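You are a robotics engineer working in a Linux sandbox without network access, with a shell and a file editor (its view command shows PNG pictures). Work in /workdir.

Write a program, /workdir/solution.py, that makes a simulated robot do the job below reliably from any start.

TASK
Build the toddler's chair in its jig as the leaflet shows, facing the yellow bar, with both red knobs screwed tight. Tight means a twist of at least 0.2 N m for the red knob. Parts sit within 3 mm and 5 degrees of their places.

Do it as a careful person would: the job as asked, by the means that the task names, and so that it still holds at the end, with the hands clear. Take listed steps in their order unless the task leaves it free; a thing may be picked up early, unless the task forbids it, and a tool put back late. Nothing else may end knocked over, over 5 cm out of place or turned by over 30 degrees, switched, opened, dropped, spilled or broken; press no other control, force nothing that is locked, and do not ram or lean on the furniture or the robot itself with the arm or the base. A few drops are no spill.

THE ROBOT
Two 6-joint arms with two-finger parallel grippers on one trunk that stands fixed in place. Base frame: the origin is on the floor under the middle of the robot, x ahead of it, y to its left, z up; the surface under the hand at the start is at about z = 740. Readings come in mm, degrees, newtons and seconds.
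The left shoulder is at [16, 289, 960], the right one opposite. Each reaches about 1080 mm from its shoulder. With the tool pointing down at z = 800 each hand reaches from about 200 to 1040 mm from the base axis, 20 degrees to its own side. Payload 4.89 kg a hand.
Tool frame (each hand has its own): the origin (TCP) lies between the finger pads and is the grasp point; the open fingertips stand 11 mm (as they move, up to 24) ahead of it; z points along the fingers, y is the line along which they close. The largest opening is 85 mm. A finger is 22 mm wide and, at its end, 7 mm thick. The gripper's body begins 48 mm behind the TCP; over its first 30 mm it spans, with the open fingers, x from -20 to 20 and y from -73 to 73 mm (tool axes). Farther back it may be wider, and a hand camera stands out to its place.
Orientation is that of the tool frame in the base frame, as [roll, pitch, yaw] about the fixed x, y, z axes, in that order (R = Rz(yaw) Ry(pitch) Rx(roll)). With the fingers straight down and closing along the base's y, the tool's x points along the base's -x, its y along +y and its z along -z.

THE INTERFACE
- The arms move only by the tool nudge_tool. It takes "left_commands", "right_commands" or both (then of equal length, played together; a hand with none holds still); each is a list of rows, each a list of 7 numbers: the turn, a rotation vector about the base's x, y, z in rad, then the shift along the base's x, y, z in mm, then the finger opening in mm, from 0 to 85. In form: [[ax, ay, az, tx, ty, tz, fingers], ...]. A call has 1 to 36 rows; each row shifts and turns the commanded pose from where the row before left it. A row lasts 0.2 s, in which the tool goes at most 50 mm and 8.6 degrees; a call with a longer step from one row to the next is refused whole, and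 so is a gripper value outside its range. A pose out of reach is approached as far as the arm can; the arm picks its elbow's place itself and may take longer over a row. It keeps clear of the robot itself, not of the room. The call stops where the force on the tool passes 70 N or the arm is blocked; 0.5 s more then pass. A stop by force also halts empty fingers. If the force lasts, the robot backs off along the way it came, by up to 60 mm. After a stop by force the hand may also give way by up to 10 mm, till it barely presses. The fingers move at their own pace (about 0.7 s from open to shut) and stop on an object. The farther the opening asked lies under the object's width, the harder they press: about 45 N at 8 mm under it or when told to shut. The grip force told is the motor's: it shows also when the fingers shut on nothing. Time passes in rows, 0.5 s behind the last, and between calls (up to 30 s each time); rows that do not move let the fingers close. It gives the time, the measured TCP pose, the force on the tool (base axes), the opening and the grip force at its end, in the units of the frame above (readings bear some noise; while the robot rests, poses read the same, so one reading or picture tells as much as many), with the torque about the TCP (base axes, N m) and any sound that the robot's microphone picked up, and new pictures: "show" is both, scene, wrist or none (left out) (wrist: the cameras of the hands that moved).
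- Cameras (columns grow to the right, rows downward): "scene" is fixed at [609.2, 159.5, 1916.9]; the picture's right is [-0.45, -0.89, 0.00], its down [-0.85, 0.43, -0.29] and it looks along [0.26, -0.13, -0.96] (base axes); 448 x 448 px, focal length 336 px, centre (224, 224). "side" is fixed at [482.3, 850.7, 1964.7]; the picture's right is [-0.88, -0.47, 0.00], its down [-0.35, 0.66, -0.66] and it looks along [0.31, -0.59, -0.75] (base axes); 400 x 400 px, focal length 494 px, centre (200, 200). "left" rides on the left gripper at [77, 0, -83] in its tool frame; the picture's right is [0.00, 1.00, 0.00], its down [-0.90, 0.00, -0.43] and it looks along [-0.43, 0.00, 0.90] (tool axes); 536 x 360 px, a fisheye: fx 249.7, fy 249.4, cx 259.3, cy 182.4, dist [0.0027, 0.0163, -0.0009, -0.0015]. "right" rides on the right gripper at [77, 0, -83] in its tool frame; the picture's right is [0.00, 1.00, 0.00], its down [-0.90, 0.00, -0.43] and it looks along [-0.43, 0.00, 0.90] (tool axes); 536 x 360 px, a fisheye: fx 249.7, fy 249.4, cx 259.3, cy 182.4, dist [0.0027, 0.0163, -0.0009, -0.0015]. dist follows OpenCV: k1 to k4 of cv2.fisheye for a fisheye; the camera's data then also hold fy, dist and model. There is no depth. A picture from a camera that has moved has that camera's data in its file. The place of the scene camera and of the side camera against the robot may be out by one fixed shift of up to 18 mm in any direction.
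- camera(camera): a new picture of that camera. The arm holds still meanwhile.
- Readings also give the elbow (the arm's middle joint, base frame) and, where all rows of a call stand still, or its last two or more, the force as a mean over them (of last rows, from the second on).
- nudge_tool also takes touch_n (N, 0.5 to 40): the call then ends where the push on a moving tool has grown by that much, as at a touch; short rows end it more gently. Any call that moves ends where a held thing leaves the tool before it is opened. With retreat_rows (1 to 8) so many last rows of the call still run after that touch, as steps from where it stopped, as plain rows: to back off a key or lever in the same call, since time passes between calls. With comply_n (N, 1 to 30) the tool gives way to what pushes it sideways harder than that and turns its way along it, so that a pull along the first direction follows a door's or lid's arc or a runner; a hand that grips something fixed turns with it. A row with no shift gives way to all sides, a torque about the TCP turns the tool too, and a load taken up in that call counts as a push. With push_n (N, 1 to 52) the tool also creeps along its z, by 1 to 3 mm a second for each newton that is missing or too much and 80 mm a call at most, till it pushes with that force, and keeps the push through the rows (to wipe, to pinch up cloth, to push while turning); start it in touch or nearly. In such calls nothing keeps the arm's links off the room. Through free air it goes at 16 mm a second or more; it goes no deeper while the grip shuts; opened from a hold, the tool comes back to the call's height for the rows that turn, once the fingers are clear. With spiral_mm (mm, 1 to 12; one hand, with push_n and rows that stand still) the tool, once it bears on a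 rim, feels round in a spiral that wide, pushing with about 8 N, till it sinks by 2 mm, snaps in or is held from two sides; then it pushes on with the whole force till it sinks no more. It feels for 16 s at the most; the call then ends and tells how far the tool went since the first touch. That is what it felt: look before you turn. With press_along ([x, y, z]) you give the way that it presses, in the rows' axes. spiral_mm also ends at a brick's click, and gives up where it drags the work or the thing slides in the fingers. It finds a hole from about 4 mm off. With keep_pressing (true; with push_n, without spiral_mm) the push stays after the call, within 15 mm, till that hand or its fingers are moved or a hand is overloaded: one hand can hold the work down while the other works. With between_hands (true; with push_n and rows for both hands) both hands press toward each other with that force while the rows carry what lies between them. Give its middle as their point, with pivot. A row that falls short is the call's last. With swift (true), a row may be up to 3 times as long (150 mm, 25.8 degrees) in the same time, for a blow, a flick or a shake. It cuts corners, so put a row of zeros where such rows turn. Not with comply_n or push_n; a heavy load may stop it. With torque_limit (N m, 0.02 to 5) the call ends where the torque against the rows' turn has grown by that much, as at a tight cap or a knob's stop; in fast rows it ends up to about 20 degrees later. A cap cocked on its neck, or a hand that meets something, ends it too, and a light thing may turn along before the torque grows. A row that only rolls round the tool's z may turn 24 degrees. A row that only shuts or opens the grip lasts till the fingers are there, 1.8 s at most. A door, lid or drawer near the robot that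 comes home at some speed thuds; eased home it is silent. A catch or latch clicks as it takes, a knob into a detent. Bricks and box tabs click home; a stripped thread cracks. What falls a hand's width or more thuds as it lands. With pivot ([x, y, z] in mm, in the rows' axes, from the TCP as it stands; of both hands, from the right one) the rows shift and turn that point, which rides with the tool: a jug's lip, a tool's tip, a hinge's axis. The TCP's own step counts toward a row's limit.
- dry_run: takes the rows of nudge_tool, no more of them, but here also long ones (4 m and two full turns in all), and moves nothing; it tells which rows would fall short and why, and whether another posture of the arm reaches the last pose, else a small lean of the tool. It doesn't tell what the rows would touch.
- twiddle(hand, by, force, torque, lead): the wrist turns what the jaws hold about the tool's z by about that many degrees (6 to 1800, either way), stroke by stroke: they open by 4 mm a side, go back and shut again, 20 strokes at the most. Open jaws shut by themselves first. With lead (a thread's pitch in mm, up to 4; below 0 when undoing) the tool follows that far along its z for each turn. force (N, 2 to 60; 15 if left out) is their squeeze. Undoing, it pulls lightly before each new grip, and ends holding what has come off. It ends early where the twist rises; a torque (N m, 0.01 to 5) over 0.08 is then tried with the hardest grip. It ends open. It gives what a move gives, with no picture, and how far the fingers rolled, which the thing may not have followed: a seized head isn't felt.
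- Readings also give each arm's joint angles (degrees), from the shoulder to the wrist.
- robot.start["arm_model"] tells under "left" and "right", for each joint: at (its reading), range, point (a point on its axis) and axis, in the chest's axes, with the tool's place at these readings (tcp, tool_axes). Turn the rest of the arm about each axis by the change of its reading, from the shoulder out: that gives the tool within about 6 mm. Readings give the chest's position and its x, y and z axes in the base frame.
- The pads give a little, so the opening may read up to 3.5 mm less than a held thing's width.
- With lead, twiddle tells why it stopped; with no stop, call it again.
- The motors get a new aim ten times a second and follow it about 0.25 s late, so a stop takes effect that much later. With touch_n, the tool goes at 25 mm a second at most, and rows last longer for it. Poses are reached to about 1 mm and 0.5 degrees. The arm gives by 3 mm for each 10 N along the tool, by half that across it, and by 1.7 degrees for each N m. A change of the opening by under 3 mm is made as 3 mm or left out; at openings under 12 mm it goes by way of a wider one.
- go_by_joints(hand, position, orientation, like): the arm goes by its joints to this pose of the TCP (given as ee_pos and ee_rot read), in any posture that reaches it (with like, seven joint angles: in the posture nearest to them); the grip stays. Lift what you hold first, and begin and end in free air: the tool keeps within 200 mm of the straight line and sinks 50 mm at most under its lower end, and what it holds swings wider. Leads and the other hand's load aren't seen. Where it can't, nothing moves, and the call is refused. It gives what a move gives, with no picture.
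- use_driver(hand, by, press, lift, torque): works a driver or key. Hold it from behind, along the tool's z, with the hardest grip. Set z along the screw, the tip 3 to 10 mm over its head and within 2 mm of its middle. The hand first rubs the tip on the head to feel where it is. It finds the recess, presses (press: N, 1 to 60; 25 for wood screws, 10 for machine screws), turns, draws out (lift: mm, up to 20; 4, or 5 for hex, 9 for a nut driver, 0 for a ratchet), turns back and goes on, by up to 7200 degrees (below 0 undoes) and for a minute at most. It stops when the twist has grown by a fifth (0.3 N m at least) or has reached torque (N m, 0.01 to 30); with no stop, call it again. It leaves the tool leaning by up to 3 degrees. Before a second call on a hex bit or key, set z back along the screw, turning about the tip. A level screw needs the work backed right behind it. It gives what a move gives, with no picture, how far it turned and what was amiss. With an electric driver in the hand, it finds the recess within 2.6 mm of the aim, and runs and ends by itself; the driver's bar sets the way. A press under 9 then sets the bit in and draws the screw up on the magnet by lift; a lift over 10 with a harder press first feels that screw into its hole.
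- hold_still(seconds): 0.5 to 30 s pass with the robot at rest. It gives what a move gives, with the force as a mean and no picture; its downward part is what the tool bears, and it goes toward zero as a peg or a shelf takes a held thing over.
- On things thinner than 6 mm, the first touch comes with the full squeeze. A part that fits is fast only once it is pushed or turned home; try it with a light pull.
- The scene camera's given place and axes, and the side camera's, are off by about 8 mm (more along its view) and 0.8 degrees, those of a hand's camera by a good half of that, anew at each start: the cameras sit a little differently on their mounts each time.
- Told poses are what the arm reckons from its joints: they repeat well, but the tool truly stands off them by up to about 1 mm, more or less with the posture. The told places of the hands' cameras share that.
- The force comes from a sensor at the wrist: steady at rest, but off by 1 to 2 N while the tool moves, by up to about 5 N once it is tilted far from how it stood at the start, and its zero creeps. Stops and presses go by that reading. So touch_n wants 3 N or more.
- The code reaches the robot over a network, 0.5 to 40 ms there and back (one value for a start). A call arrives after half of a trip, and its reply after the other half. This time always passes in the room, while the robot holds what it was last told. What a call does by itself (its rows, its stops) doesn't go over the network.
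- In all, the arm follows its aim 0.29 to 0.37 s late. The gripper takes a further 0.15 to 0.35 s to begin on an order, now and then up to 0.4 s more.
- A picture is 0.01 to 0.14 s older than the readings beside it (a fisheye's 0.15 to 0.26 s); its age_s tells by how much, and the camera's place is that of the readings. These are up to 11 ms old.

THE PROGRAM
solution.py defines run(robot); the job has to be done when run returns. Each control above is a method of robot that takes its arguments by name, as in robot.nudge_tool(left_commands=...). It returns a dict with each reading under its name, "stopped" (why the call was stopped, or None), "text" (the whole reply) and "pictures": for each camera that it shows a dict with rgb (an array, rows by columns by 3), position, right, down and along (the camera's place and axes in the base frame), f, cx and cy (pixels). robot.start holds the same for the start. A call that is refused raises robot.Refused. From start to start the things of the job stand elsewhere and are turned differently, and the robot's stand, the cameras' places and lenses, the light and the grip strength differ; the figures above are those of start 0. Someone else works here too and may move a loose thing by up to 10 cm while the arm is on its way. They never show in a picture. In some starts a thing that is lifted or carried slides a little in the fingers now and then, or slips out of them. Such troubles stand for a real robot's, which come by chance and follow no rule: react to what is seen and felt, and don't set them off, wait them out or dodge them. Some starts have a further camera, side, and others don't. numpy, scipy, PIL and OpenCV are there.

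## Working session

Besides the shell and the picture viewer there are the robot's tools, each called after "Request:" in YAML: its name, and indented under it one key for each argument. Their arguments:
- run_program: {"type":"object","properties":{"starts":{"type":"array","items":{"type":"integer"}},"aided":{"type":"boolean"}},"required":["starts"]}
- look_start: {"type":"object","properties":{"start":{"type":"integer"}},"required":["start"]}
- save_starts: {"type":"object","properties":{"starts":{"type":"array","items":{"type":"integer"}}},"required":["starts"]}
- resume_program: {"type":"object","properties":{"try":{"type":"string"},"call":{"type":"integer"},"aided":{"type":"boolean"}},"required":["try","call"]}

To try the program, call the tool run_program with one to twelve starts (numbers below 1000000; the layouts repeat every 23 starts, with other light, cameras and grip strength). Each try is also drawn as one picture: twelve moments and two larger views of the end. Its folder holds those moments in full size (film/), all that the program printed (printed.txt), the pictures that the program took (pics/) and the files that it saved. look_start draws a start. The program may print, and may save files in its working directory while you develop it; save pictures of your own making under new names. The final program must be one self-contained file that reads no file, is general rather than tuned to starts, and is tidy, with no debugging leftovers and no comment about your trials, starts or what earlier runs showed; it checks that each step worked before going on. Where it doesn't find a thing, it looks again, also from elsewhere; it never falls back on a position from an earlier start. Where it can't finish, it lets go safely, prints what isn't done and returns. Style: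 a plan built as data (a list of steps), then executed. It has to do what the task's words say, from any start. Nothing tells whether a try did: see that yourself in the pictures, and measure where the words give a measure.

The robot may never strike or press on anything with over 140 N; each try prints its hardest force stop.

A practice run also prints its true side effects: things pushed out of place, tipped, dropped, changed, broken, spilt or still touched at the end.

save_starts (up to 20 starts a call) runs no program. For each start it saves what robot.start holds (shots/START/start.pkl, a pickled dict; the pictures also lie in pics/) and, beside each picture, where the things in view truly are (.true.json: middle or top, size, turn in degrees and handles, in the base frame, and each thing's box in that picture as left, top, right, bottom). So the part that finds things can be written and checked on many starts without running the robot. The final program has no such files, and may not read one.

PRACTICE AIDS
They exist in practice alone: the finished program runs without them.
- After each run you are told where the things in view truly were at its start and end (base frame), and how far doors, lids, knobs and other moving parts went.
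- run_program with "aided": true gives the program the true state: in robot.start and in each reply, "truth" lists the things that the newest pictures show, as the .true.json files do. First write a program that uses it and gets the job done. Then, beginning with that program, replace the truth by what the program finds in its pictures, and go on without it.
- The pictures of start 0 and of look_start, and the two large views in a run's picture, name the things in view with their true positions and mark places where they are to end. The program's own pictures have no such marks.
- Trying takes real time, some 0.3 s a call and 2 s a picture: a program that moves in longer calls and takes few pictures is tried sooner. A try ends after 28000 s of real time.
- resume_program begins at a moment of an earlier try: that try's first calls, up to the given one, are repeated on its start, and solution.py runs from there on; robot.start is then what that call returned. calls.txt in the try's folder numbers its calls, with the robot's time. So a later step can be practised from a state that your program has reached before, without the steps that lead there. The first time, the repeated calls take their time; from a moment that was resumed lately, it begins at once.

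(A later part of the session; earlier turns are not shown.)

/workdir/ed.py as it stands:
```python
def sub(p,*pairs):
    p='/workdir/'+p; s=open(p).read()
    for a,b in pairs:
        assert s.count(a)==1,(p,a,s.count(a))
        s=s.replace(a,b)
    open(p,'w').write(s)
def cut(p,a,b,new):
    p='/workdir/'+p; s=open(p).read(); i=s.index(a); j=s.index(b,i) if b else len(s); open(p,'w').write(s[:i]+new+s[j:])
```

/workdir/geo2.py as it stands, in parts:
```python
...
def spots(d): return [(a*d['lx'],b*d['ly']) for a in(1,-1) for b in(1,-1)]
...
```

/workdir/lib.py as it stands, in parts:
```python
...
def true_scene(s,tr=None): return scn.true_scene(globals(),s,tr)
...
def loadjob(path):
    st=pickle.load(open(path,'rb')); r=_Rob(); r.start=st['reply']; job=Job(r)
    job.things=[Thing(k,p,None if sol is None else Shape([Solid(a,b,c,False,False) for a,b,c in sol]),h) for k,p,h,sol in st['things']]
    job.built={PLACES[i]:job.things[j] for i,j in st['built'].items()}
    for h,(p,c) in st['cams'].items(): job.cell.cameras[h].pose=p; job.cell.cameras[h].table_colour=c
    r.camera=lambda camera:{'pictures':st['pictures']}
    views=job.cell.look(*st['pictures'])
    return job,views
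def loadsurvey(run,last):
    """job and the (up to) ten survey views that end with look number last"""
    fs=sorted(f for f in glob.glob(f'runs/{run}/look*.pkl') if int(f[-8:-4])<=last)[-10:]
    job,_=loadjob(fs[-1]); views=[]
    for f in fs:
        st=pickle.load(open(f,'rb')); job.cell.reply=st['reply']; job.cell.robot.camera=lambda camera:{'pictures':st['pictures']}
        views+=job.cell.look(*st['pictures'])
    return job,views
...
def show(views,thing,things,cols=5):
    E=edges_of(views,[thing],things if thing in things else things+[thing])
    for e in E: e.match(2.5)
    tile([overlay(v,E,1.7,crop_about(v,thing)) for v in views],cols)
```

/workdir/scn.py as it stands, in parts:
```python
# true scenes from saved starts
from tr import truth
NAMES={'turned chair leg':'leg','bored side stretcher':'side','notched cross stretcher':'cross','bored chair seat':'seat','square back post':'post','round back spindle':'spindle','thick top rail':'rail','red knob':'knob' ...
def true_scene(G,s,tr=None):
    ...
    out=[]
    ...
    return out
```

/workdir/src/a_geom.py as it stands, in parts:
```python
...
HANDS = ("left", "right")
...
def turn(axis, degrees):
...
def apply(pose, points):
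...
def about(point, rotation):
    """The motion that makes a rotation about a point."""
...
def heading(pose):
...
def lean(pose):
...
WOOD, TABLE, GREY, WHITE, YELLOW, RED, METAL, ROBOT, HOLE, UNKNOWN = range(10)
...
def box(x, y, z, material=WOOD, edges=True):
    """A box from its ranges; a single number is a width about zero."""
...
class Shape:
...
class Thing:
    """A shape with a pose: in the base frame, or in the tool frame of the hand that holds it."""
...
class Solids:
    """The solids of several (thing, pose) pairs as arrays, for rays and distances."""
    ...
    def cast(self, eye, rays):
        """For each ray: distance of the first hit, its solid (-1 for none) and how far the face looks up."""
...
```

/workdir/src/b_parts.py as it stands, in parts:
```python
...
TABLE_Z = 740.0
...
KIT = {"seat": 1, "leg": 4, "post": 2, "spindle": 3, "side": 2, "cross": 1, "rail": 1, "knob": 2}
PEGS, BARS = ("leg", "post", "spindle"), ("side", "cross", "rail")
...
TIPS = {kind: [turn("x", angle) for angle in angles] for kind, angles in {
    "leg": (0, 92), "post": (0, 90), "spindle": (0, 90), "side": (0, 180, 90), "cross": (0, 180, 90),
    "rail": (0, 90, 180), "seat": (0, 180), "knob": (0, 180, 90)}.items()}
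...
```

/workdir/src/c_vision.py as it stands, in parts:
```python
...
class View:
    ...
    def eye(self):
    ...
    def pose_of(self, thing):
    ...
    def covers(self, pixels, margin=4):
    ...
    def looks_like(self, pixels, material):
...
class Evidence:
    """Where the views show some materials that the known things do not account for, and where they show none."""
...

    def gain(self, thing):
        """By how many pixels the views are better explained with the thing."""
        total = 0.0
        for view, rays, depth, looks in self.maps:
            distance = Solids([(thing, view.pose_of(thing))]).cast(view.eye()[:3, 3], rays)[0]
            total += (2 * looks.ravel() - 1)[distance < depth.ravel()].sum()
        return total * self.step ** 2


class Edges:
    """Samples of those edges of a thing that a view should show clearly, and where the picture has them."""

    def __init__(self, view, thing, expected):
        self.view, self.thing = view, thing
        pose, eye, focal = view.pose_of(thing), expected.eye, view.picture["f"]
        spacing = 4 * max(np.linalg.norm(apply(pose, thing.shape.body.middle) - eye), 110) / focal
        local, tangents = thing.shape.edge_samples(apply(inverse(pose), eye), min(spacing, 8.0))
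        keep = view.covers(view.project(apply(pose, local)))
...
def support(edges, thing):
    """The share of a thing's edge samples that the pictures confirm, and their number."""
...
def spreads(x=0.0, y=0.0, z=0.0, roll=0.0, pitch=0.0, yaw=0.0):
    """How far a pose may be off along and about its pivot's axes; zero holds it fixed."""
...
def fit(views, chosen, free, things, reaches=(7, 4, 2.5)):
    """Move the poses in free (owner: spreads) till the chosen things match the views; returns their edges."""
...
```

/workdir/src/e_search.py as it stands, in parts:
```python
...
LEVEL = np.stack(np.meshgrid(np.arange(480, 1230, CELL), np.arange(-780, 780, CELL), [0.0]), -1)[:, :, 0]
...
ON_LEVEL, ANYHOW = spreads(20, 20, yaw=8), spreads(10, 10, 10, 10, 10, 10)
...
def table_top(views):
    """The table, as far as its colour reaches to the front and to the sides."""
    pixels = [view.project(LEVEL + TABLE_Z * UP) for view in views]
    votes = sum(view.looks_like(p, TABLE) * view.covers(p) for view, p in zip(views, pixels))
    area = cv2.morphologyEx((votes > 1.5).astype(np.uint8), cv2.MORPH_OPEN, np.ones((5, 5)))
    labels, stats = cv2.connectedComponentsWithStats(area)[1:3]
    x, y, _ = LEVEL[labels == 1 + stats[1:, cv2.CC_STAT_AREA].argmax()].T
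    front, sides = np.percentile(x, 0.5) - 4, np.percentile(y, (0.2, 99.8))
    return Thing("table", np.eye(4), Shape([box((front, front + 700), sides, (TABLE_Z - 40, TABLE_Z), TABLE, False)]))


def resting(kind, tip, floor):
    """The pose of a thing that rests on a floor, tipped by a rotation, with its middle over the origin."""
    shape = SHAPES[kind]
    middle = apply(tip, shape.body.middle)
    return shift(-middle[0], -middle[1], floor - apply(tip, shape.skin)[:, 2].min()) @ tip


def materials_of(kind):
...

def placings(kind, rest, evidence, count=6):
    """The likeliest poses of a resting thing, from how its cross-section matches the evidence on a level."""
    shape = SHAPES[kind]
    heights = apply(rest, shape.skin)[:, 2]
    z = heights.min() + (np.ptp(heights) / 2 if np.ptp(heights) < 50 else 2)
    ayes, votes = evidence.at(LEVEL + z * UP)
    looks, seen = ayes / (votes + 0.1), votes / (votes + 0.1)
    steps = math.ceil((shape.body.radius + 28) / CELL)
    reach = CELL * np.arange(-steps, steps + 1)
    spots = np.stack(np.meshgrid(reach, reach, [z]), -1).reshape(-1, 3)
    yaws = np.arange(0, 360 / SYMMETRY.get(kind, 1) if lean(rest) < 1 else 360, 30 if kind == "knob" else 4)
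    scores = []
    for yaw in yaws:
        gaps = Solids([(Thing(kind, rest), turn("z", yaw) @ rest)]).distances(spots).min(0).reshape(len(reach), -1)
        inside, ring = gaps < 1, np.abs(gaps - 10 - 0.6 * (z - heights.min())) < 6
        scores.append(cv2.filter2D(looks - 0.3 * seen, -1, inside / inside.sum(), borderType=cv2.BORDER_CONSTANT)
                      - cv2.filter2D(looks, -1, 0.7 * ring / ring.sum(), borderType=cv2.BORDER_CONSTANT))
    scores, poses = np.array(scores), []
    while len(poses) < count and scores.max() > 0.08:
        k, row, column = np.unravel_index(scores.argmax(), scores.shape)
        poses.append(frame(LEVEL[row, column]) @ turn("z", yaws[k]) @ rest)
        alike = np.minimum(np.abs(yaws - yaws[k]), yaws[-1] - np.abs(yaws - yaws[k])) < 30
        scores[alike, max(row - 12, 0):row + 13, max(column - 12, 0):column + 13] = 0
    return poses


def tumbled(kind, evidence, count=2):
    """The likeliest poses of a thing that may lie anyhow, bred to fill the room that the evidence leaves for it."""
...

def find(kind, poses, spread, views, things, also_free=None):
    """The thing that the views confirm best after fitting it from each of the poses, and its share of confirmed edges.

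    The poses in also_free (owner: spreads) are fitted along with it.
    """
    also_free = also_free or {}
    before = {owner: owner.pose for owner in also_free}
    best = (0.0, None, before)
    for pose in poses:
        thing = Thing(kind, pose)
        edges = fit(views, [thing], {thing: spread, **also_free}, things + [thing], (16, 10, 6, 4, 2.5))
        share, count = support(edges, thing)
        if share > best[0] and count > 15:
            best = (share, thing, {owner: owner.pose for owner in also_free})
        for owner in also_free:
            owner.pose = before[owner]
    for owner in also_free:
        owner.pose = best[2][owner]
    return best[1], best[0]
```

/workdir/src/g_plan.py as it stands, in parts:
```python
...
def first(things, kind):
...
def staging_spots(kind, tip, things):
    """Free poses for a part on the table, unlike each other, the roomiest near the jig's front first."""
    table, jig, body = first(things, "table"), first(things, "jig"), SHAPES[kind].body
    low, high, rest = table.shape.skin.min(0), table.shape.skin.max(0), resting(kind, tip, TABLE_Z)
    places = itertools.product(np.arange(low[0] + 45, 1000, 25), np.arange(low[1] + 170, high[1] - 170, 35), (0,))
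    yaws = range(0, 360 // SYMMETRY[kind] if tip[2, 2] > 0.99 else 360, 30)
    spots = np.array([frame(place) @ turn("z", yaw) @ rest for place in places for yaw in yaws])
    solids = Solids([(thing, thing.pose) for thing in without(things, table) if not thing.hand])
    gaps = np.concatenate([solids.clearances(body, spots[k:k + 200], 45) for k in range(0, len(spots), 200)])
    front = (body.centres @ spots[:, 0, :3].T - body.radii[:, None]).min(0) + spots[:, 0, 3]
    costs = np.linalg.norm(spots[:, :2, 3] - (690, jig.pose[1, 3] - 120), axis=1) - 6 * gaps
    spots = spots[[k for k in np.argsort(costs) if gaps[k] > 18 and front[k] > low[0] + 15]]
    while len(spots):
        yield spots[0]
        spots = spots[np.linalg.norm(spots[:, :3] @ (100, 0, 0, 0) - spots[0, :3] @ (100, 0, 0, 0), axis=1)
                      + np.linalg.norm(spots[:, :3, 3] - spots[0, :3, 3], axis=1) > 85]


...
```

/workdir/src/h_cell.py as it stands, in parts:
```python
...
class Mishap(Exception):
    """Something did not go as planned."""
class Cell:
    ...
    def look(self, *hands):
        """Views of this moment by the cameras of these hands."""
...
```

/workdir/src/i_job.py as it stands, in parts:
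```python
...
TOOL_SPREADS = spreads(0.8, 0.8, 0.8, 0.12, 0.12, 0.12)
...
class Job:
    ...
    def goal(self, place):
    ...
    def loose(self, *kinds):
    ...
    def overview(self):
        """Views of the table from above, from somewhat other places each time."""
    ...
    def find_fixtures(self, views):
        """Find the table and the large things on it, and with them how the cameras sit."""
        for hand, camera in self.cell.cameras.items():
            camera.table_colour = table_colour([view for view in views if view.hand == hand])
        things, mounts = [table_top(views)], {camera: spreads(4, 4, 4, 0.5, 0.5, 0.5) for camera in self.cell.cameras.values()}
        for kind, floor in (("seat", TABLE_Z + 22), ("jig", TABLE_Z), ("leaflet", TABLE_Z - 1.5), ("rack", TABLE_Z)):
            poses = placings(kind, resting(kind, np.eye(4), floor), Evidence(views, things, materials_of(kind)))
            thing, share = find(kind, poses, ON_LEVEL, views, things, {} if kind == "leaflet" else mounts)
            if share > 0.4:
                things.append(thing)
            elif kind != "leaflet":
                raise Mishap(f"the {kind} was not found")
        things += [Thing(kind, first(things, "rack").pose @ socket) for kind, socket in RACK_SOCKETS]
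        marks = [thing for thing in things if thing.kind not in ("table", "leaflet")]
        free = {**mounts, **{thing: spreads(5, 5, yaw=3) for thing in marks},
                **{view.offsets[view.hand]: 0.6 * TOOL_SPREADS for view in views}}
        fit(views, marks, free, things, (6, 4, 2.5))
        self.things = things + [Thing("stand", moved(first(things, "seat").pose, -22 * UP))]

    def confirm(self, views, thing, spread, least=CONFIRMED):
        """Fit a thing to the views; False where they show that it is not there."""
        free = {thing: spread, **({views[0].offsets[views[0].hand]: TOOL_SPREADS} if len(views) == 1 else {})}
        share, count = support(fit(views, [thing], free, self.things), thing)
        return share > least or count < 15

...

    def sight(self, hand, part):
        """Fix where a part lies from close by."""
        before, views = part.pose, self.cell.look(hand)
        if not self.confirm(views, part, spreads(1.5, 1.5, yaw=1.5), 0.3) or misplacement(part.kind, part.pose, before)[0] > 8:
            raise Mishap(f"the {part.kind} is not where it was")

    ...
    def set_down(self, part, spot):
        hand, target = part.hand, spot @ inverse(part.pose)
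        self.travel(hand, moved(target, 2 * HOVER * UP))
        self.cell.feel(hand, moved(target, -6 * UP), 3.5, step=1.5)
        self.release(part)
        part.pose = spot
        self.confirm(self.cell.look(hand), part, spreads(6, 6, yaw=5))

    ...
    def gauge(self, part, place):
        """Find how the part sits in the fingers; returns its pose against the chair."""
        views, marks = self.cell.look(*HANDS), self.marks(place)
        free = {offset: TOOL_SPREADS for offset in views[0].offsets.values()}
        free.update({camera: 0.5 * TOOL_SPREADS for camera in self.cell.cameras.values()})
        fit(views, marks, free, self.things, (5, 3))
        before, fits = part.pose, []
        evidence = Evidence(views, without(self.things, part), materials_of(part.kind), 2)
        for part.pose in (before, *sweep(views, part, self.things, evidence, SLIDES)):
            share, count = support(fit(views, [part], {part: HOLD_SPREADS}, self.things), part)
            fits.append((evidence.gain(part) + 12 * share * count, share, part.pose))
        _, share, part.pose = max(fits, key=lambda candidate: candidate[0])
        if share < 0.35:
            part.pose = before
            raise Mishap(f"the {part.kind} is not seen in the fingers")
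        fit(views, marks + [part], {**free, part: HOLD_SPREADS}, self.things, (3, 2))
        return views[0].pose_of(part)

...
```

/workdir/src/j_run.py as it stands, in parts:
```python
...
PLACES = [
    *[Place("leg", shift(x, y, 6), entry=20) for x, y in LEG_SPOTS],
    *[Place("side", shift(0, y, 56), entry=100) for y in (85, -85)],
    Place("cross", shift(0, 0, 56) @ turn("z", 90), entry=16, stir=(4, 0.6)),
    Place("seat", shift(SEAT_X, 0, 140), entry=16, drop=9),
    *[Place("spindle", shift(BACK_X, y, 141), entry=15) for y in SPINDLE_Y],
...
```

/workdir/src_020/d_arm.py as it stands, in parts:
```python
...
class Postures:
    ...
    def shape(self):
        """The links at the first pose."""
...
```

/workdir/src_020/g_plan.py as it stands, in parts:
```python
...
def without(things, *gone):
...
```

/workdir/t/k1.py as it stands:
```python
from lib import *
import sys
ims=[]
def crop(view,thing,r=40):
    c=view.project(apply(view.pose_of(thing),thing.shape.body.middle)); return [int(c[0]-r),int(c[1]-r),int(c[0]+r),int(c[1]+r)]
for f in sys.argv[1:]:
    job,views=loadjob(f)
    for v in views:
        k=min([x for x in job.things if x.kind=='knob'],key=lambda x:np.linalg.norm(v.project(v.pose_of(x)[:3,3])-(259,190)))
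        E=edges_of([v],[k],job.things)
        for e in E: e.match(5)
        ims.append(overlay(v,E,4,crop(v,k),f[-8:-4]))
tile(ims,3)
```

View /workdir/v/a.png

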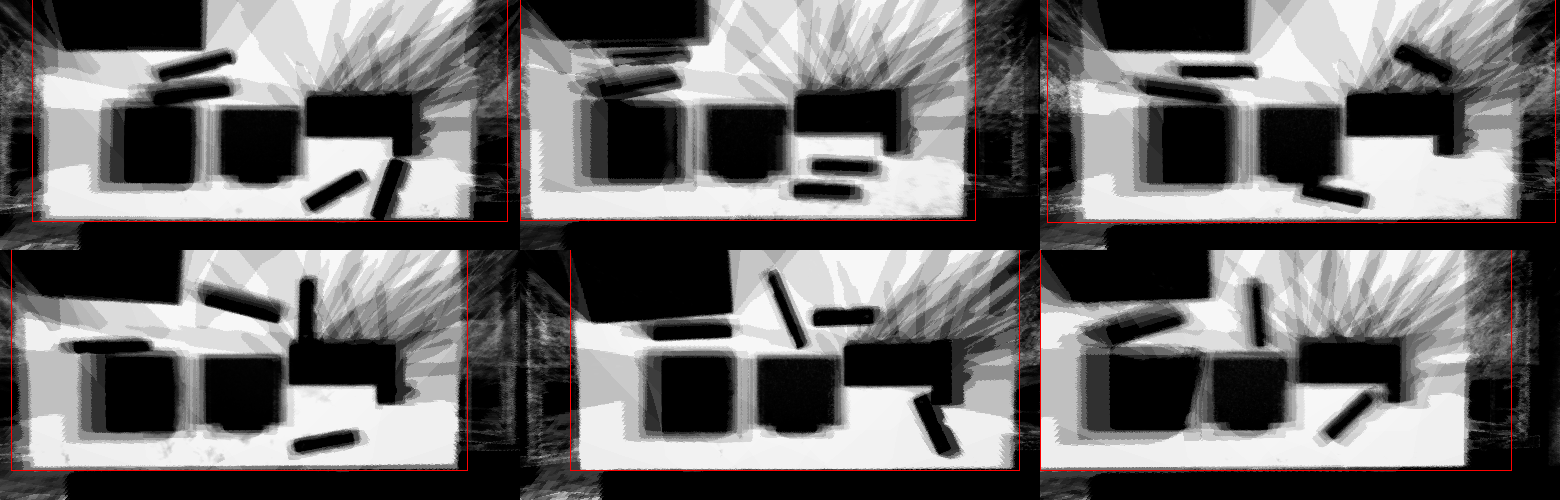

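```bash
cd /workdir && python - <<'E'
from ed import *
cut('src/e_search.py',"    votes = sum(view.looks_like","def resting(",'''    ayes = sum(view.looks_like(p, TABLE) * view.covers(p) for view, p in zip(views, pixels))
    votes = sum(1.0 * view.covers(p) for view, p in zip(views, pixels))
    area = cv2.morphologyEx(np.uint8(ayes > 0.55 * votes + 0.2), cv2.MORPH_OPEN, np.ones((7, 7)))
    labels, stats = cv2.connectedComponentsWithStats(area)[1:3]
    x, y, _ = LEVEL[np.isin(labels, 1 + np.flatnonzero(stats[1:, cv2.CC_STAT_AREA] > 2500))].T
    front, sides = np.percentile(x, 0.5) - 2, np.percentile(y, (0.3, 99.7))
    top = box((front, front + 700), sides, (TABLE_Z - 40, TABLE_Z), TABLE, False)
    return Thing("table", np.eye(4), Shape([top]))


''')
cut('src/e_search.py',"def find(",None,'''def find(kind, poses, spread, views, things, evidence, also_free=None):
    """The thing that the views bear out best after fitting it from each of the poses, or None; and how well they do.

    The poses in also_free (owner: spreads) are fitted along with it.
    """
    also_free = also_free or {}
    before = {owner: owner.pose for owner in also_free}
    best = (0.0, None, before)
    for pose in poses:
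        thing = Thing(kind, pose)
        edges = fit(views, [thing], {thing: spread, **also_free}, things + [thing], (16, 10, 6, 4, 2.5))
        (share, count), (gain, area) = support(edges, thing), evidence.gain(thing)
        merit = 0.7 * share + 0.3 * gain / (area + 100)
        if merit > best[0] and share > 0.4 and count > 15:
            best = (merit, thing, {owner: owner.pose for owner in also_free})
        for owner in also_free:
            owner.pose = before[owner]
    for owner in also_free:
        owner.pose = best[2][owner]
    return best[1], best[0]
''')
cut('src/c_vision.py',"    def gain(self, thing):","class Edges:",'''    def gain(self, thing):
        """By how many pixels the views are better explained with the thing, and how many it covers."""
        covered = []
        for view, rays, depth, looks in self.maps:
            distance = Solids([(thing, view.pose_of(thing))]).cast(view.eye()[:3, 3], rays)[0]
            covered += list(looks.ravel()[distance < depth.ravel()])
        return (2 * sum(covered) - len(covered)) * self.step ** 2, len(covered) * self.step ** 2


''')
sub('src/g_plan.py',("np.arange(low[1] + 170, high[1] - 170, 35)","np.arange(low[1] + 110, high[1] - 110, 35)"),
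 ("np.arange(low[0] + 45, 1000, 25)","np.arange(low[0] + 35, 1000, 20)"),
 ("    costs = np.linalg.norm(spots[:, :2, 3] - (690, jig.pose[1, 3] - 120), axis=1) - 6 * gaps\n","    costs = np.linalg.norm(spots[:, :2, 3] - (690, jig.pose[1, 3] - 120), axis=1) - 6 * gaps - 3 * np.minimum(front - low[0], 60)\n"),
 ("front[k] > low[0] + 15]]","front[k] > low[0] + 5]]"))
sub('src/i_job.py',("evidence.gain(part) + 12","evidence.gain(part)[0] + 12"),
('''            poses = placings(kind, resting(kind, np.eye(4), floor), Evidence(views, things, materials_of(kind)))
            thing, share = find(kind, poses, ON_LEVEL, views, things, {} if kind == "leaflet" else mounts)
            if share > 0.4:
''','''            evidence = Evidence(views, things, materials_of(kind))
            poses = placings(kind, resting(kind, np.eye(4), floor), evidence, 6)
            thing, _ = find(kind, poses, ON_LEVEL, views, things, evidence, {} if kind == "leaflet" else mounts)
            if thing:
'''))
sub('src/e_search.py',("evidence, count=6):","evidence, count):"))
cut('src/i_job.py',"    def confirm(self, views, thing, spread, least","    def sight(",'''    def confirm(self, views, thing, spread, least):
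        """Fit a thing to the views; False where they show less than that share of its edges."""
        free = {thing: spread, **({views[0].offsets[views[0].hand]: TOOL_SPREADS} if len(views) == 1 else {})}
        share, count = support(fit(views, [thing], free, self.things), thing)
        return share > least or count < 15

    def search(self, kind, views, known):
        """Look for a part at known poses or lying as it came, else for one that lies any other way."""
        evidence = Evidence(views, self.things, materials_of(kind))
        usual = resting(kind, np.eye(4), TABLE_Z + (22 if kind in ("seat", "knob") else 0))
        part, merit = find(kind, known + placings(kind, usual, evidence, 4), ON_LEVEL, views, self.things, evidence)
        if merit < 0.78:
            floors = [TABLE_Z, TABLE_Z + 24] + [seat.pose[2, 3] + 16 for seat in self.built.values() if seat.kind == "seat"]
            poses = [pose for tip in TIPS[kind] for floor in floors
                     for pose in placings(kind, resting(kind, tip, floor), evidence, 2)]
            another, its_merit = find(kind, poses + tumbled(kind, evidence), ANYHOW, views, self.things, evidence)
            if its_merit > merit + 0.05:
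                part, merit = another, its_merit
                part.pose[2, 3] += max(0, TABLE_Z - apply(part.pose, part.shape.skin)[:, 2].min())
        return part if merit > 0.45 else None

    def missing(self):
        return [kind for kind, count in KIT.items() for _ in range(count - sum(t.kind == kind for t in self.things))]

    def survey(self):
        """Bring what is known up to date with new views, and with further ones while a part is missing."""
        for _ in range(3):
            views = self.overview()
            if not self.loose("jig"):
                self.find_fixtures(views)
            for leaflet in self.loose("leaflet"):
                self.confirm(views, leaflet, spreads(20, 20, yaw=5), 0)
            doubted = [part for part in self.loose(*KIT) if not self.confirm(views, part, spreads(3, 3, yaw=2), 0.72)]
            self.things = without(self.things, *doubted)
            for kind in self.missing():
                place = next(p for p in PLACES if p.kind == kind and p not in self.built)
                known = [part.pose for part in doubted if part.kind == kind] + [self.goal(place)]
                self.things += filter(None, [self.search(kind, views, known)])
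            if not self.missing():
                return

''')
sub('src/i_job.py',("self.confirm(self.cell.look(hand), part, spreads(6, 6, yaw=5))","if not self.confirm(self.cell.look(hand), part, spreads(6, 6, yaw=5), 0.3):\n            raise Mishap(f\"the {part.kind} does not lie where it was put\")"))
E
cat > t/f6.py <<'E'
from lib import *
import sys
for s in map(int,sys.argv[1:]):
    cams,views=survey(s) if s in (0,2) else (None,None)
    if views is None:
        job,views=loadsurvey(f'020_start{s}',22)
    else:
        job,_=loadjob('runs/020_start1/look0003.pkl'); job.cell.cameras=cams
    job.overview=lambda:views
    truth=true_scene(s); t=time.time(); out=[]
    _f=find
    def find(*a):
        r=_f(*a); out.append('%s %.2f'%(a[0],r[1])); return r
    job.survey(); find=_f
    tb=first(job.things,'table').shape.skin
    print(s,'%.0fs'%(time.time()-t),tb.min(0)[:2],tb.max(0)[1],' '.join(out))
    o=[]
    for x in job.things[1:]:
        c=[k for k in truth if k.kind==x.kind]
        if not c or x.kind in PEGS: continue
        y=min(c,key=lambda k:np.linalg.norm((k.pose-x.pose)[:3,3])); o.append('%s %.1f/%.1f'%(x.kind,np.linalg.norm((x.pose-y.pose)[:3,3]),(heading(x.pose)-heading(y.pose)+90)%180-90))
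    print('    ',' '.join(o),job.missing(),flush=True)
E
(./py t/f6.py 0 1 3 6 10 > /tmp/a.txt 2>&1 &  ./py t/f6.py 2 12 14 16 22 > /tmp/b.txt 2>&1; wait); cat /tmp/a.txt /tmp/b.txt
```

```text
0 33s [ 571. -630.] 648.0 
     seat 2.1/-0.1 jig 1.3/-0.1 leaflet 1.6/-0.0 rack 0.5/0.0 stand 2.1/-0.1 side 1.5/0.4 side 0.6/-0.1 cross 1.8/-0.4 rail 1.6/-0.1 knob 19.1/-66.2 knob 22.0/-89.9 []
1 40s [ 568. -645.] 651.0 
     seat 0.8/-0.0 jig 1.2/0.0 leaflet 40.0/3.8 rack 1.3/0.1 stand 0.8/-0.0 side 1.7/-0.0 side 1.0/0.0 cross 0.6/-0.3 rail 0.7/0.2 knob 14.4/-83.1 knob 15.1/-78.8 []
3 29s [ 568. -597.] 708.0 
     seat 0.7/-0.0 jig 1.2/-0.0 leaflet 27.2/-1.9 rack 1.3/0.1 stand 0.7/-0.0 side 1.1/-0.2 side 1.8/-0.3 cross 1.3/0.1 rail 0.6/0.5 knob 1.3/-90.0 knob 18.6/31.9 []
6 22s [ 574. -501.] 777.0 
     seat 1.1/0.0 jig 1.3/-0.0 leaflet 35.7/2.1 rack 1.0/0.1 stand 1.1/0.0 side 1.4/0.3 side 1.3/0.1 cross 1.6/-0.2 rail 1.1/-0.0 knob 0.6/88.0 knob 0.8/79.0 []
10 33s [ 571. -642.] 672.0 
     seat 0.2/-0.0 jig 0.8/-0.0 leaflet 25.0/-0.9 rack 1.2/0.1 stand 0.2/-0.0 side 1.2/-0.6 side 0.8/0.4 cross 0.8/-0.4 rail 0.5/-0.5 knob 17.2/79.5 knob 14.4/85.0 []
2 28s [ 574. -558.] 771.0 
     seat 0.4/-0.1 jig 1.2/-0.1 leaflet 54.6/0.8 rack 1.6/0.0 stand 0.4/-0.1 side 1.6/-0.5 side 1.3/-0.0 cross 0.4/0.1 rail 0.2/-0.5 knob 1.8/-86.0 knob 21.7/88.4 []
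12 34s [ 580. -594.] 714.0 
     seat 1.0/0.0 jig 0.6/0.0 leaflet 20.4/-4.0 rack 0.1/0.1 stand 1.0/0.0 side 0.4/-0.3 side 0.3/-0.4 cross 1.4/-0.1 rail 0.9/-0.4 knob 0.4/83.0 knob 13.2/22.7 []
14 35s [ 571. -696.] 600.0 
     seat 0.6/-0.1 jig 0.6/-0.1 leaflet 63.5/3.8 rack 0.7/0.0 stand 0.6/-0.1 side 0.4/-0.1 side 1.6/-0.1 cross 0.3/0.2 rail 1.2/-0.0 knob 15.3/75.6 knob 18.1/84.8 []
16 32s [ 577. -600.] 693.0 
     seat 0.9/-0.1 jig 1.0/-0.0 leaflet 10.1/1.3 rack 0.8/0.1 stand 0.9/-0.1 side 0.9/0.0 side 1.3/-0.2 cross 1.5/-0.1 rail 0.1/0.2 knob 23.3/-62.8 knob 15.3/-0.3 []
22 29s [ 577. -504.] 777.0 
     seat 1.0/0.0 jig 1.1/0.0 leaflet 63.2/1.6 rack 0.5/0.1 stand 1.0/0.0 side 0.8/0.1 side 1.0/0.3 cross 1.5/-0.6 rail 1.5/-0.4 knob 0.8/86.0 knob 0.3/89.0 []
```

```bash
cd /workdir && cat > t/f7.py <<'E'
from lib import *
import sys
for s in map(int,sys.argv[1:]):
    job,views=loadsurvey(f'020_start{s}',22)
    j2,_=loadjob(sorted(glob.glob(f'runs/020_start{s}/look*.pkl'))[10]); job.things=j2.things
    for h in HANDS: job.cell.cameras[h].pose=j2.cell.cameras[h].pose
    out=[]
    for p in job.loose('knob','side','cross','rail','post','spindle','leg'):
        rest=without(job.things,p); ev=Evidence(views,rest,materials_of(p.kind))
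        th,m=find(p.kind,[p.pose],ON_LEVEL,views,rest,ev); g,a=ev.gain(th)
        out.append('%s %.2f(%.2f)'%(p.kind[:2],m,g/(a+100)))
        if p.kind=='knob':
            for tip in (turn('x',180),turn('x',90),turn('y',90)):
                P=about(apply(p.pose,(0,0,12.5)),tip)@p.pose
                t2,m=find(p.kind,[P],ANYHOW,views,rest,ev); out.append('<%.2f l%d>'%(m,lean(t2.pose)) if t2 else '<>')
            show(views,th,rest)
    print(s,' '.join(out),flush=True)
E
./py t/f7.py 1 10 14
```

```text
Traceback (most recent call last):
  File "/workdir/t/f7.py", line 9, in <module>
    rest=without(job.things,p); ev=Evidence(views,rest,materials_of(p.kind))
                                   ~~~~~~~~^^^^^^^^^^^^^^^^^^^^^^^^^^^^^^^^^
  File "/workdir/src/c_vision.py", line 130, in __init__
    looks = np.max([view.looks_like(pixels, material) for material in materials], 0)
                    ~~~~~~~~~~~~~~~^^^^^^^^^^^^^^^^^^
  File "/workdir/src/c_vision.py", line 88, in looks_like
    return self.likeness[y.astype(int), x.astype(int), material]
           ^^^^^^^^^^^^^
  File "/workdir/src/c_vision.py", line 40, in likeness
    colour = self.colour - self.camera.table_colour
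             ~~~~~~~~~~~~^~~~~~~~~~~~~~~~~~~~~~~~~~
TypeError: unsupported operand type(s) for -: 'float' and 'NoneType'
```

```bash
cd /workdir && ./py t/k1.py runs/020_start12/look0523.pkl runs/020_start12/look0559.pkl runs/020_start12/look0507.pkl runs/020_start12/look0519.pkl
```

```text
(no output)
```

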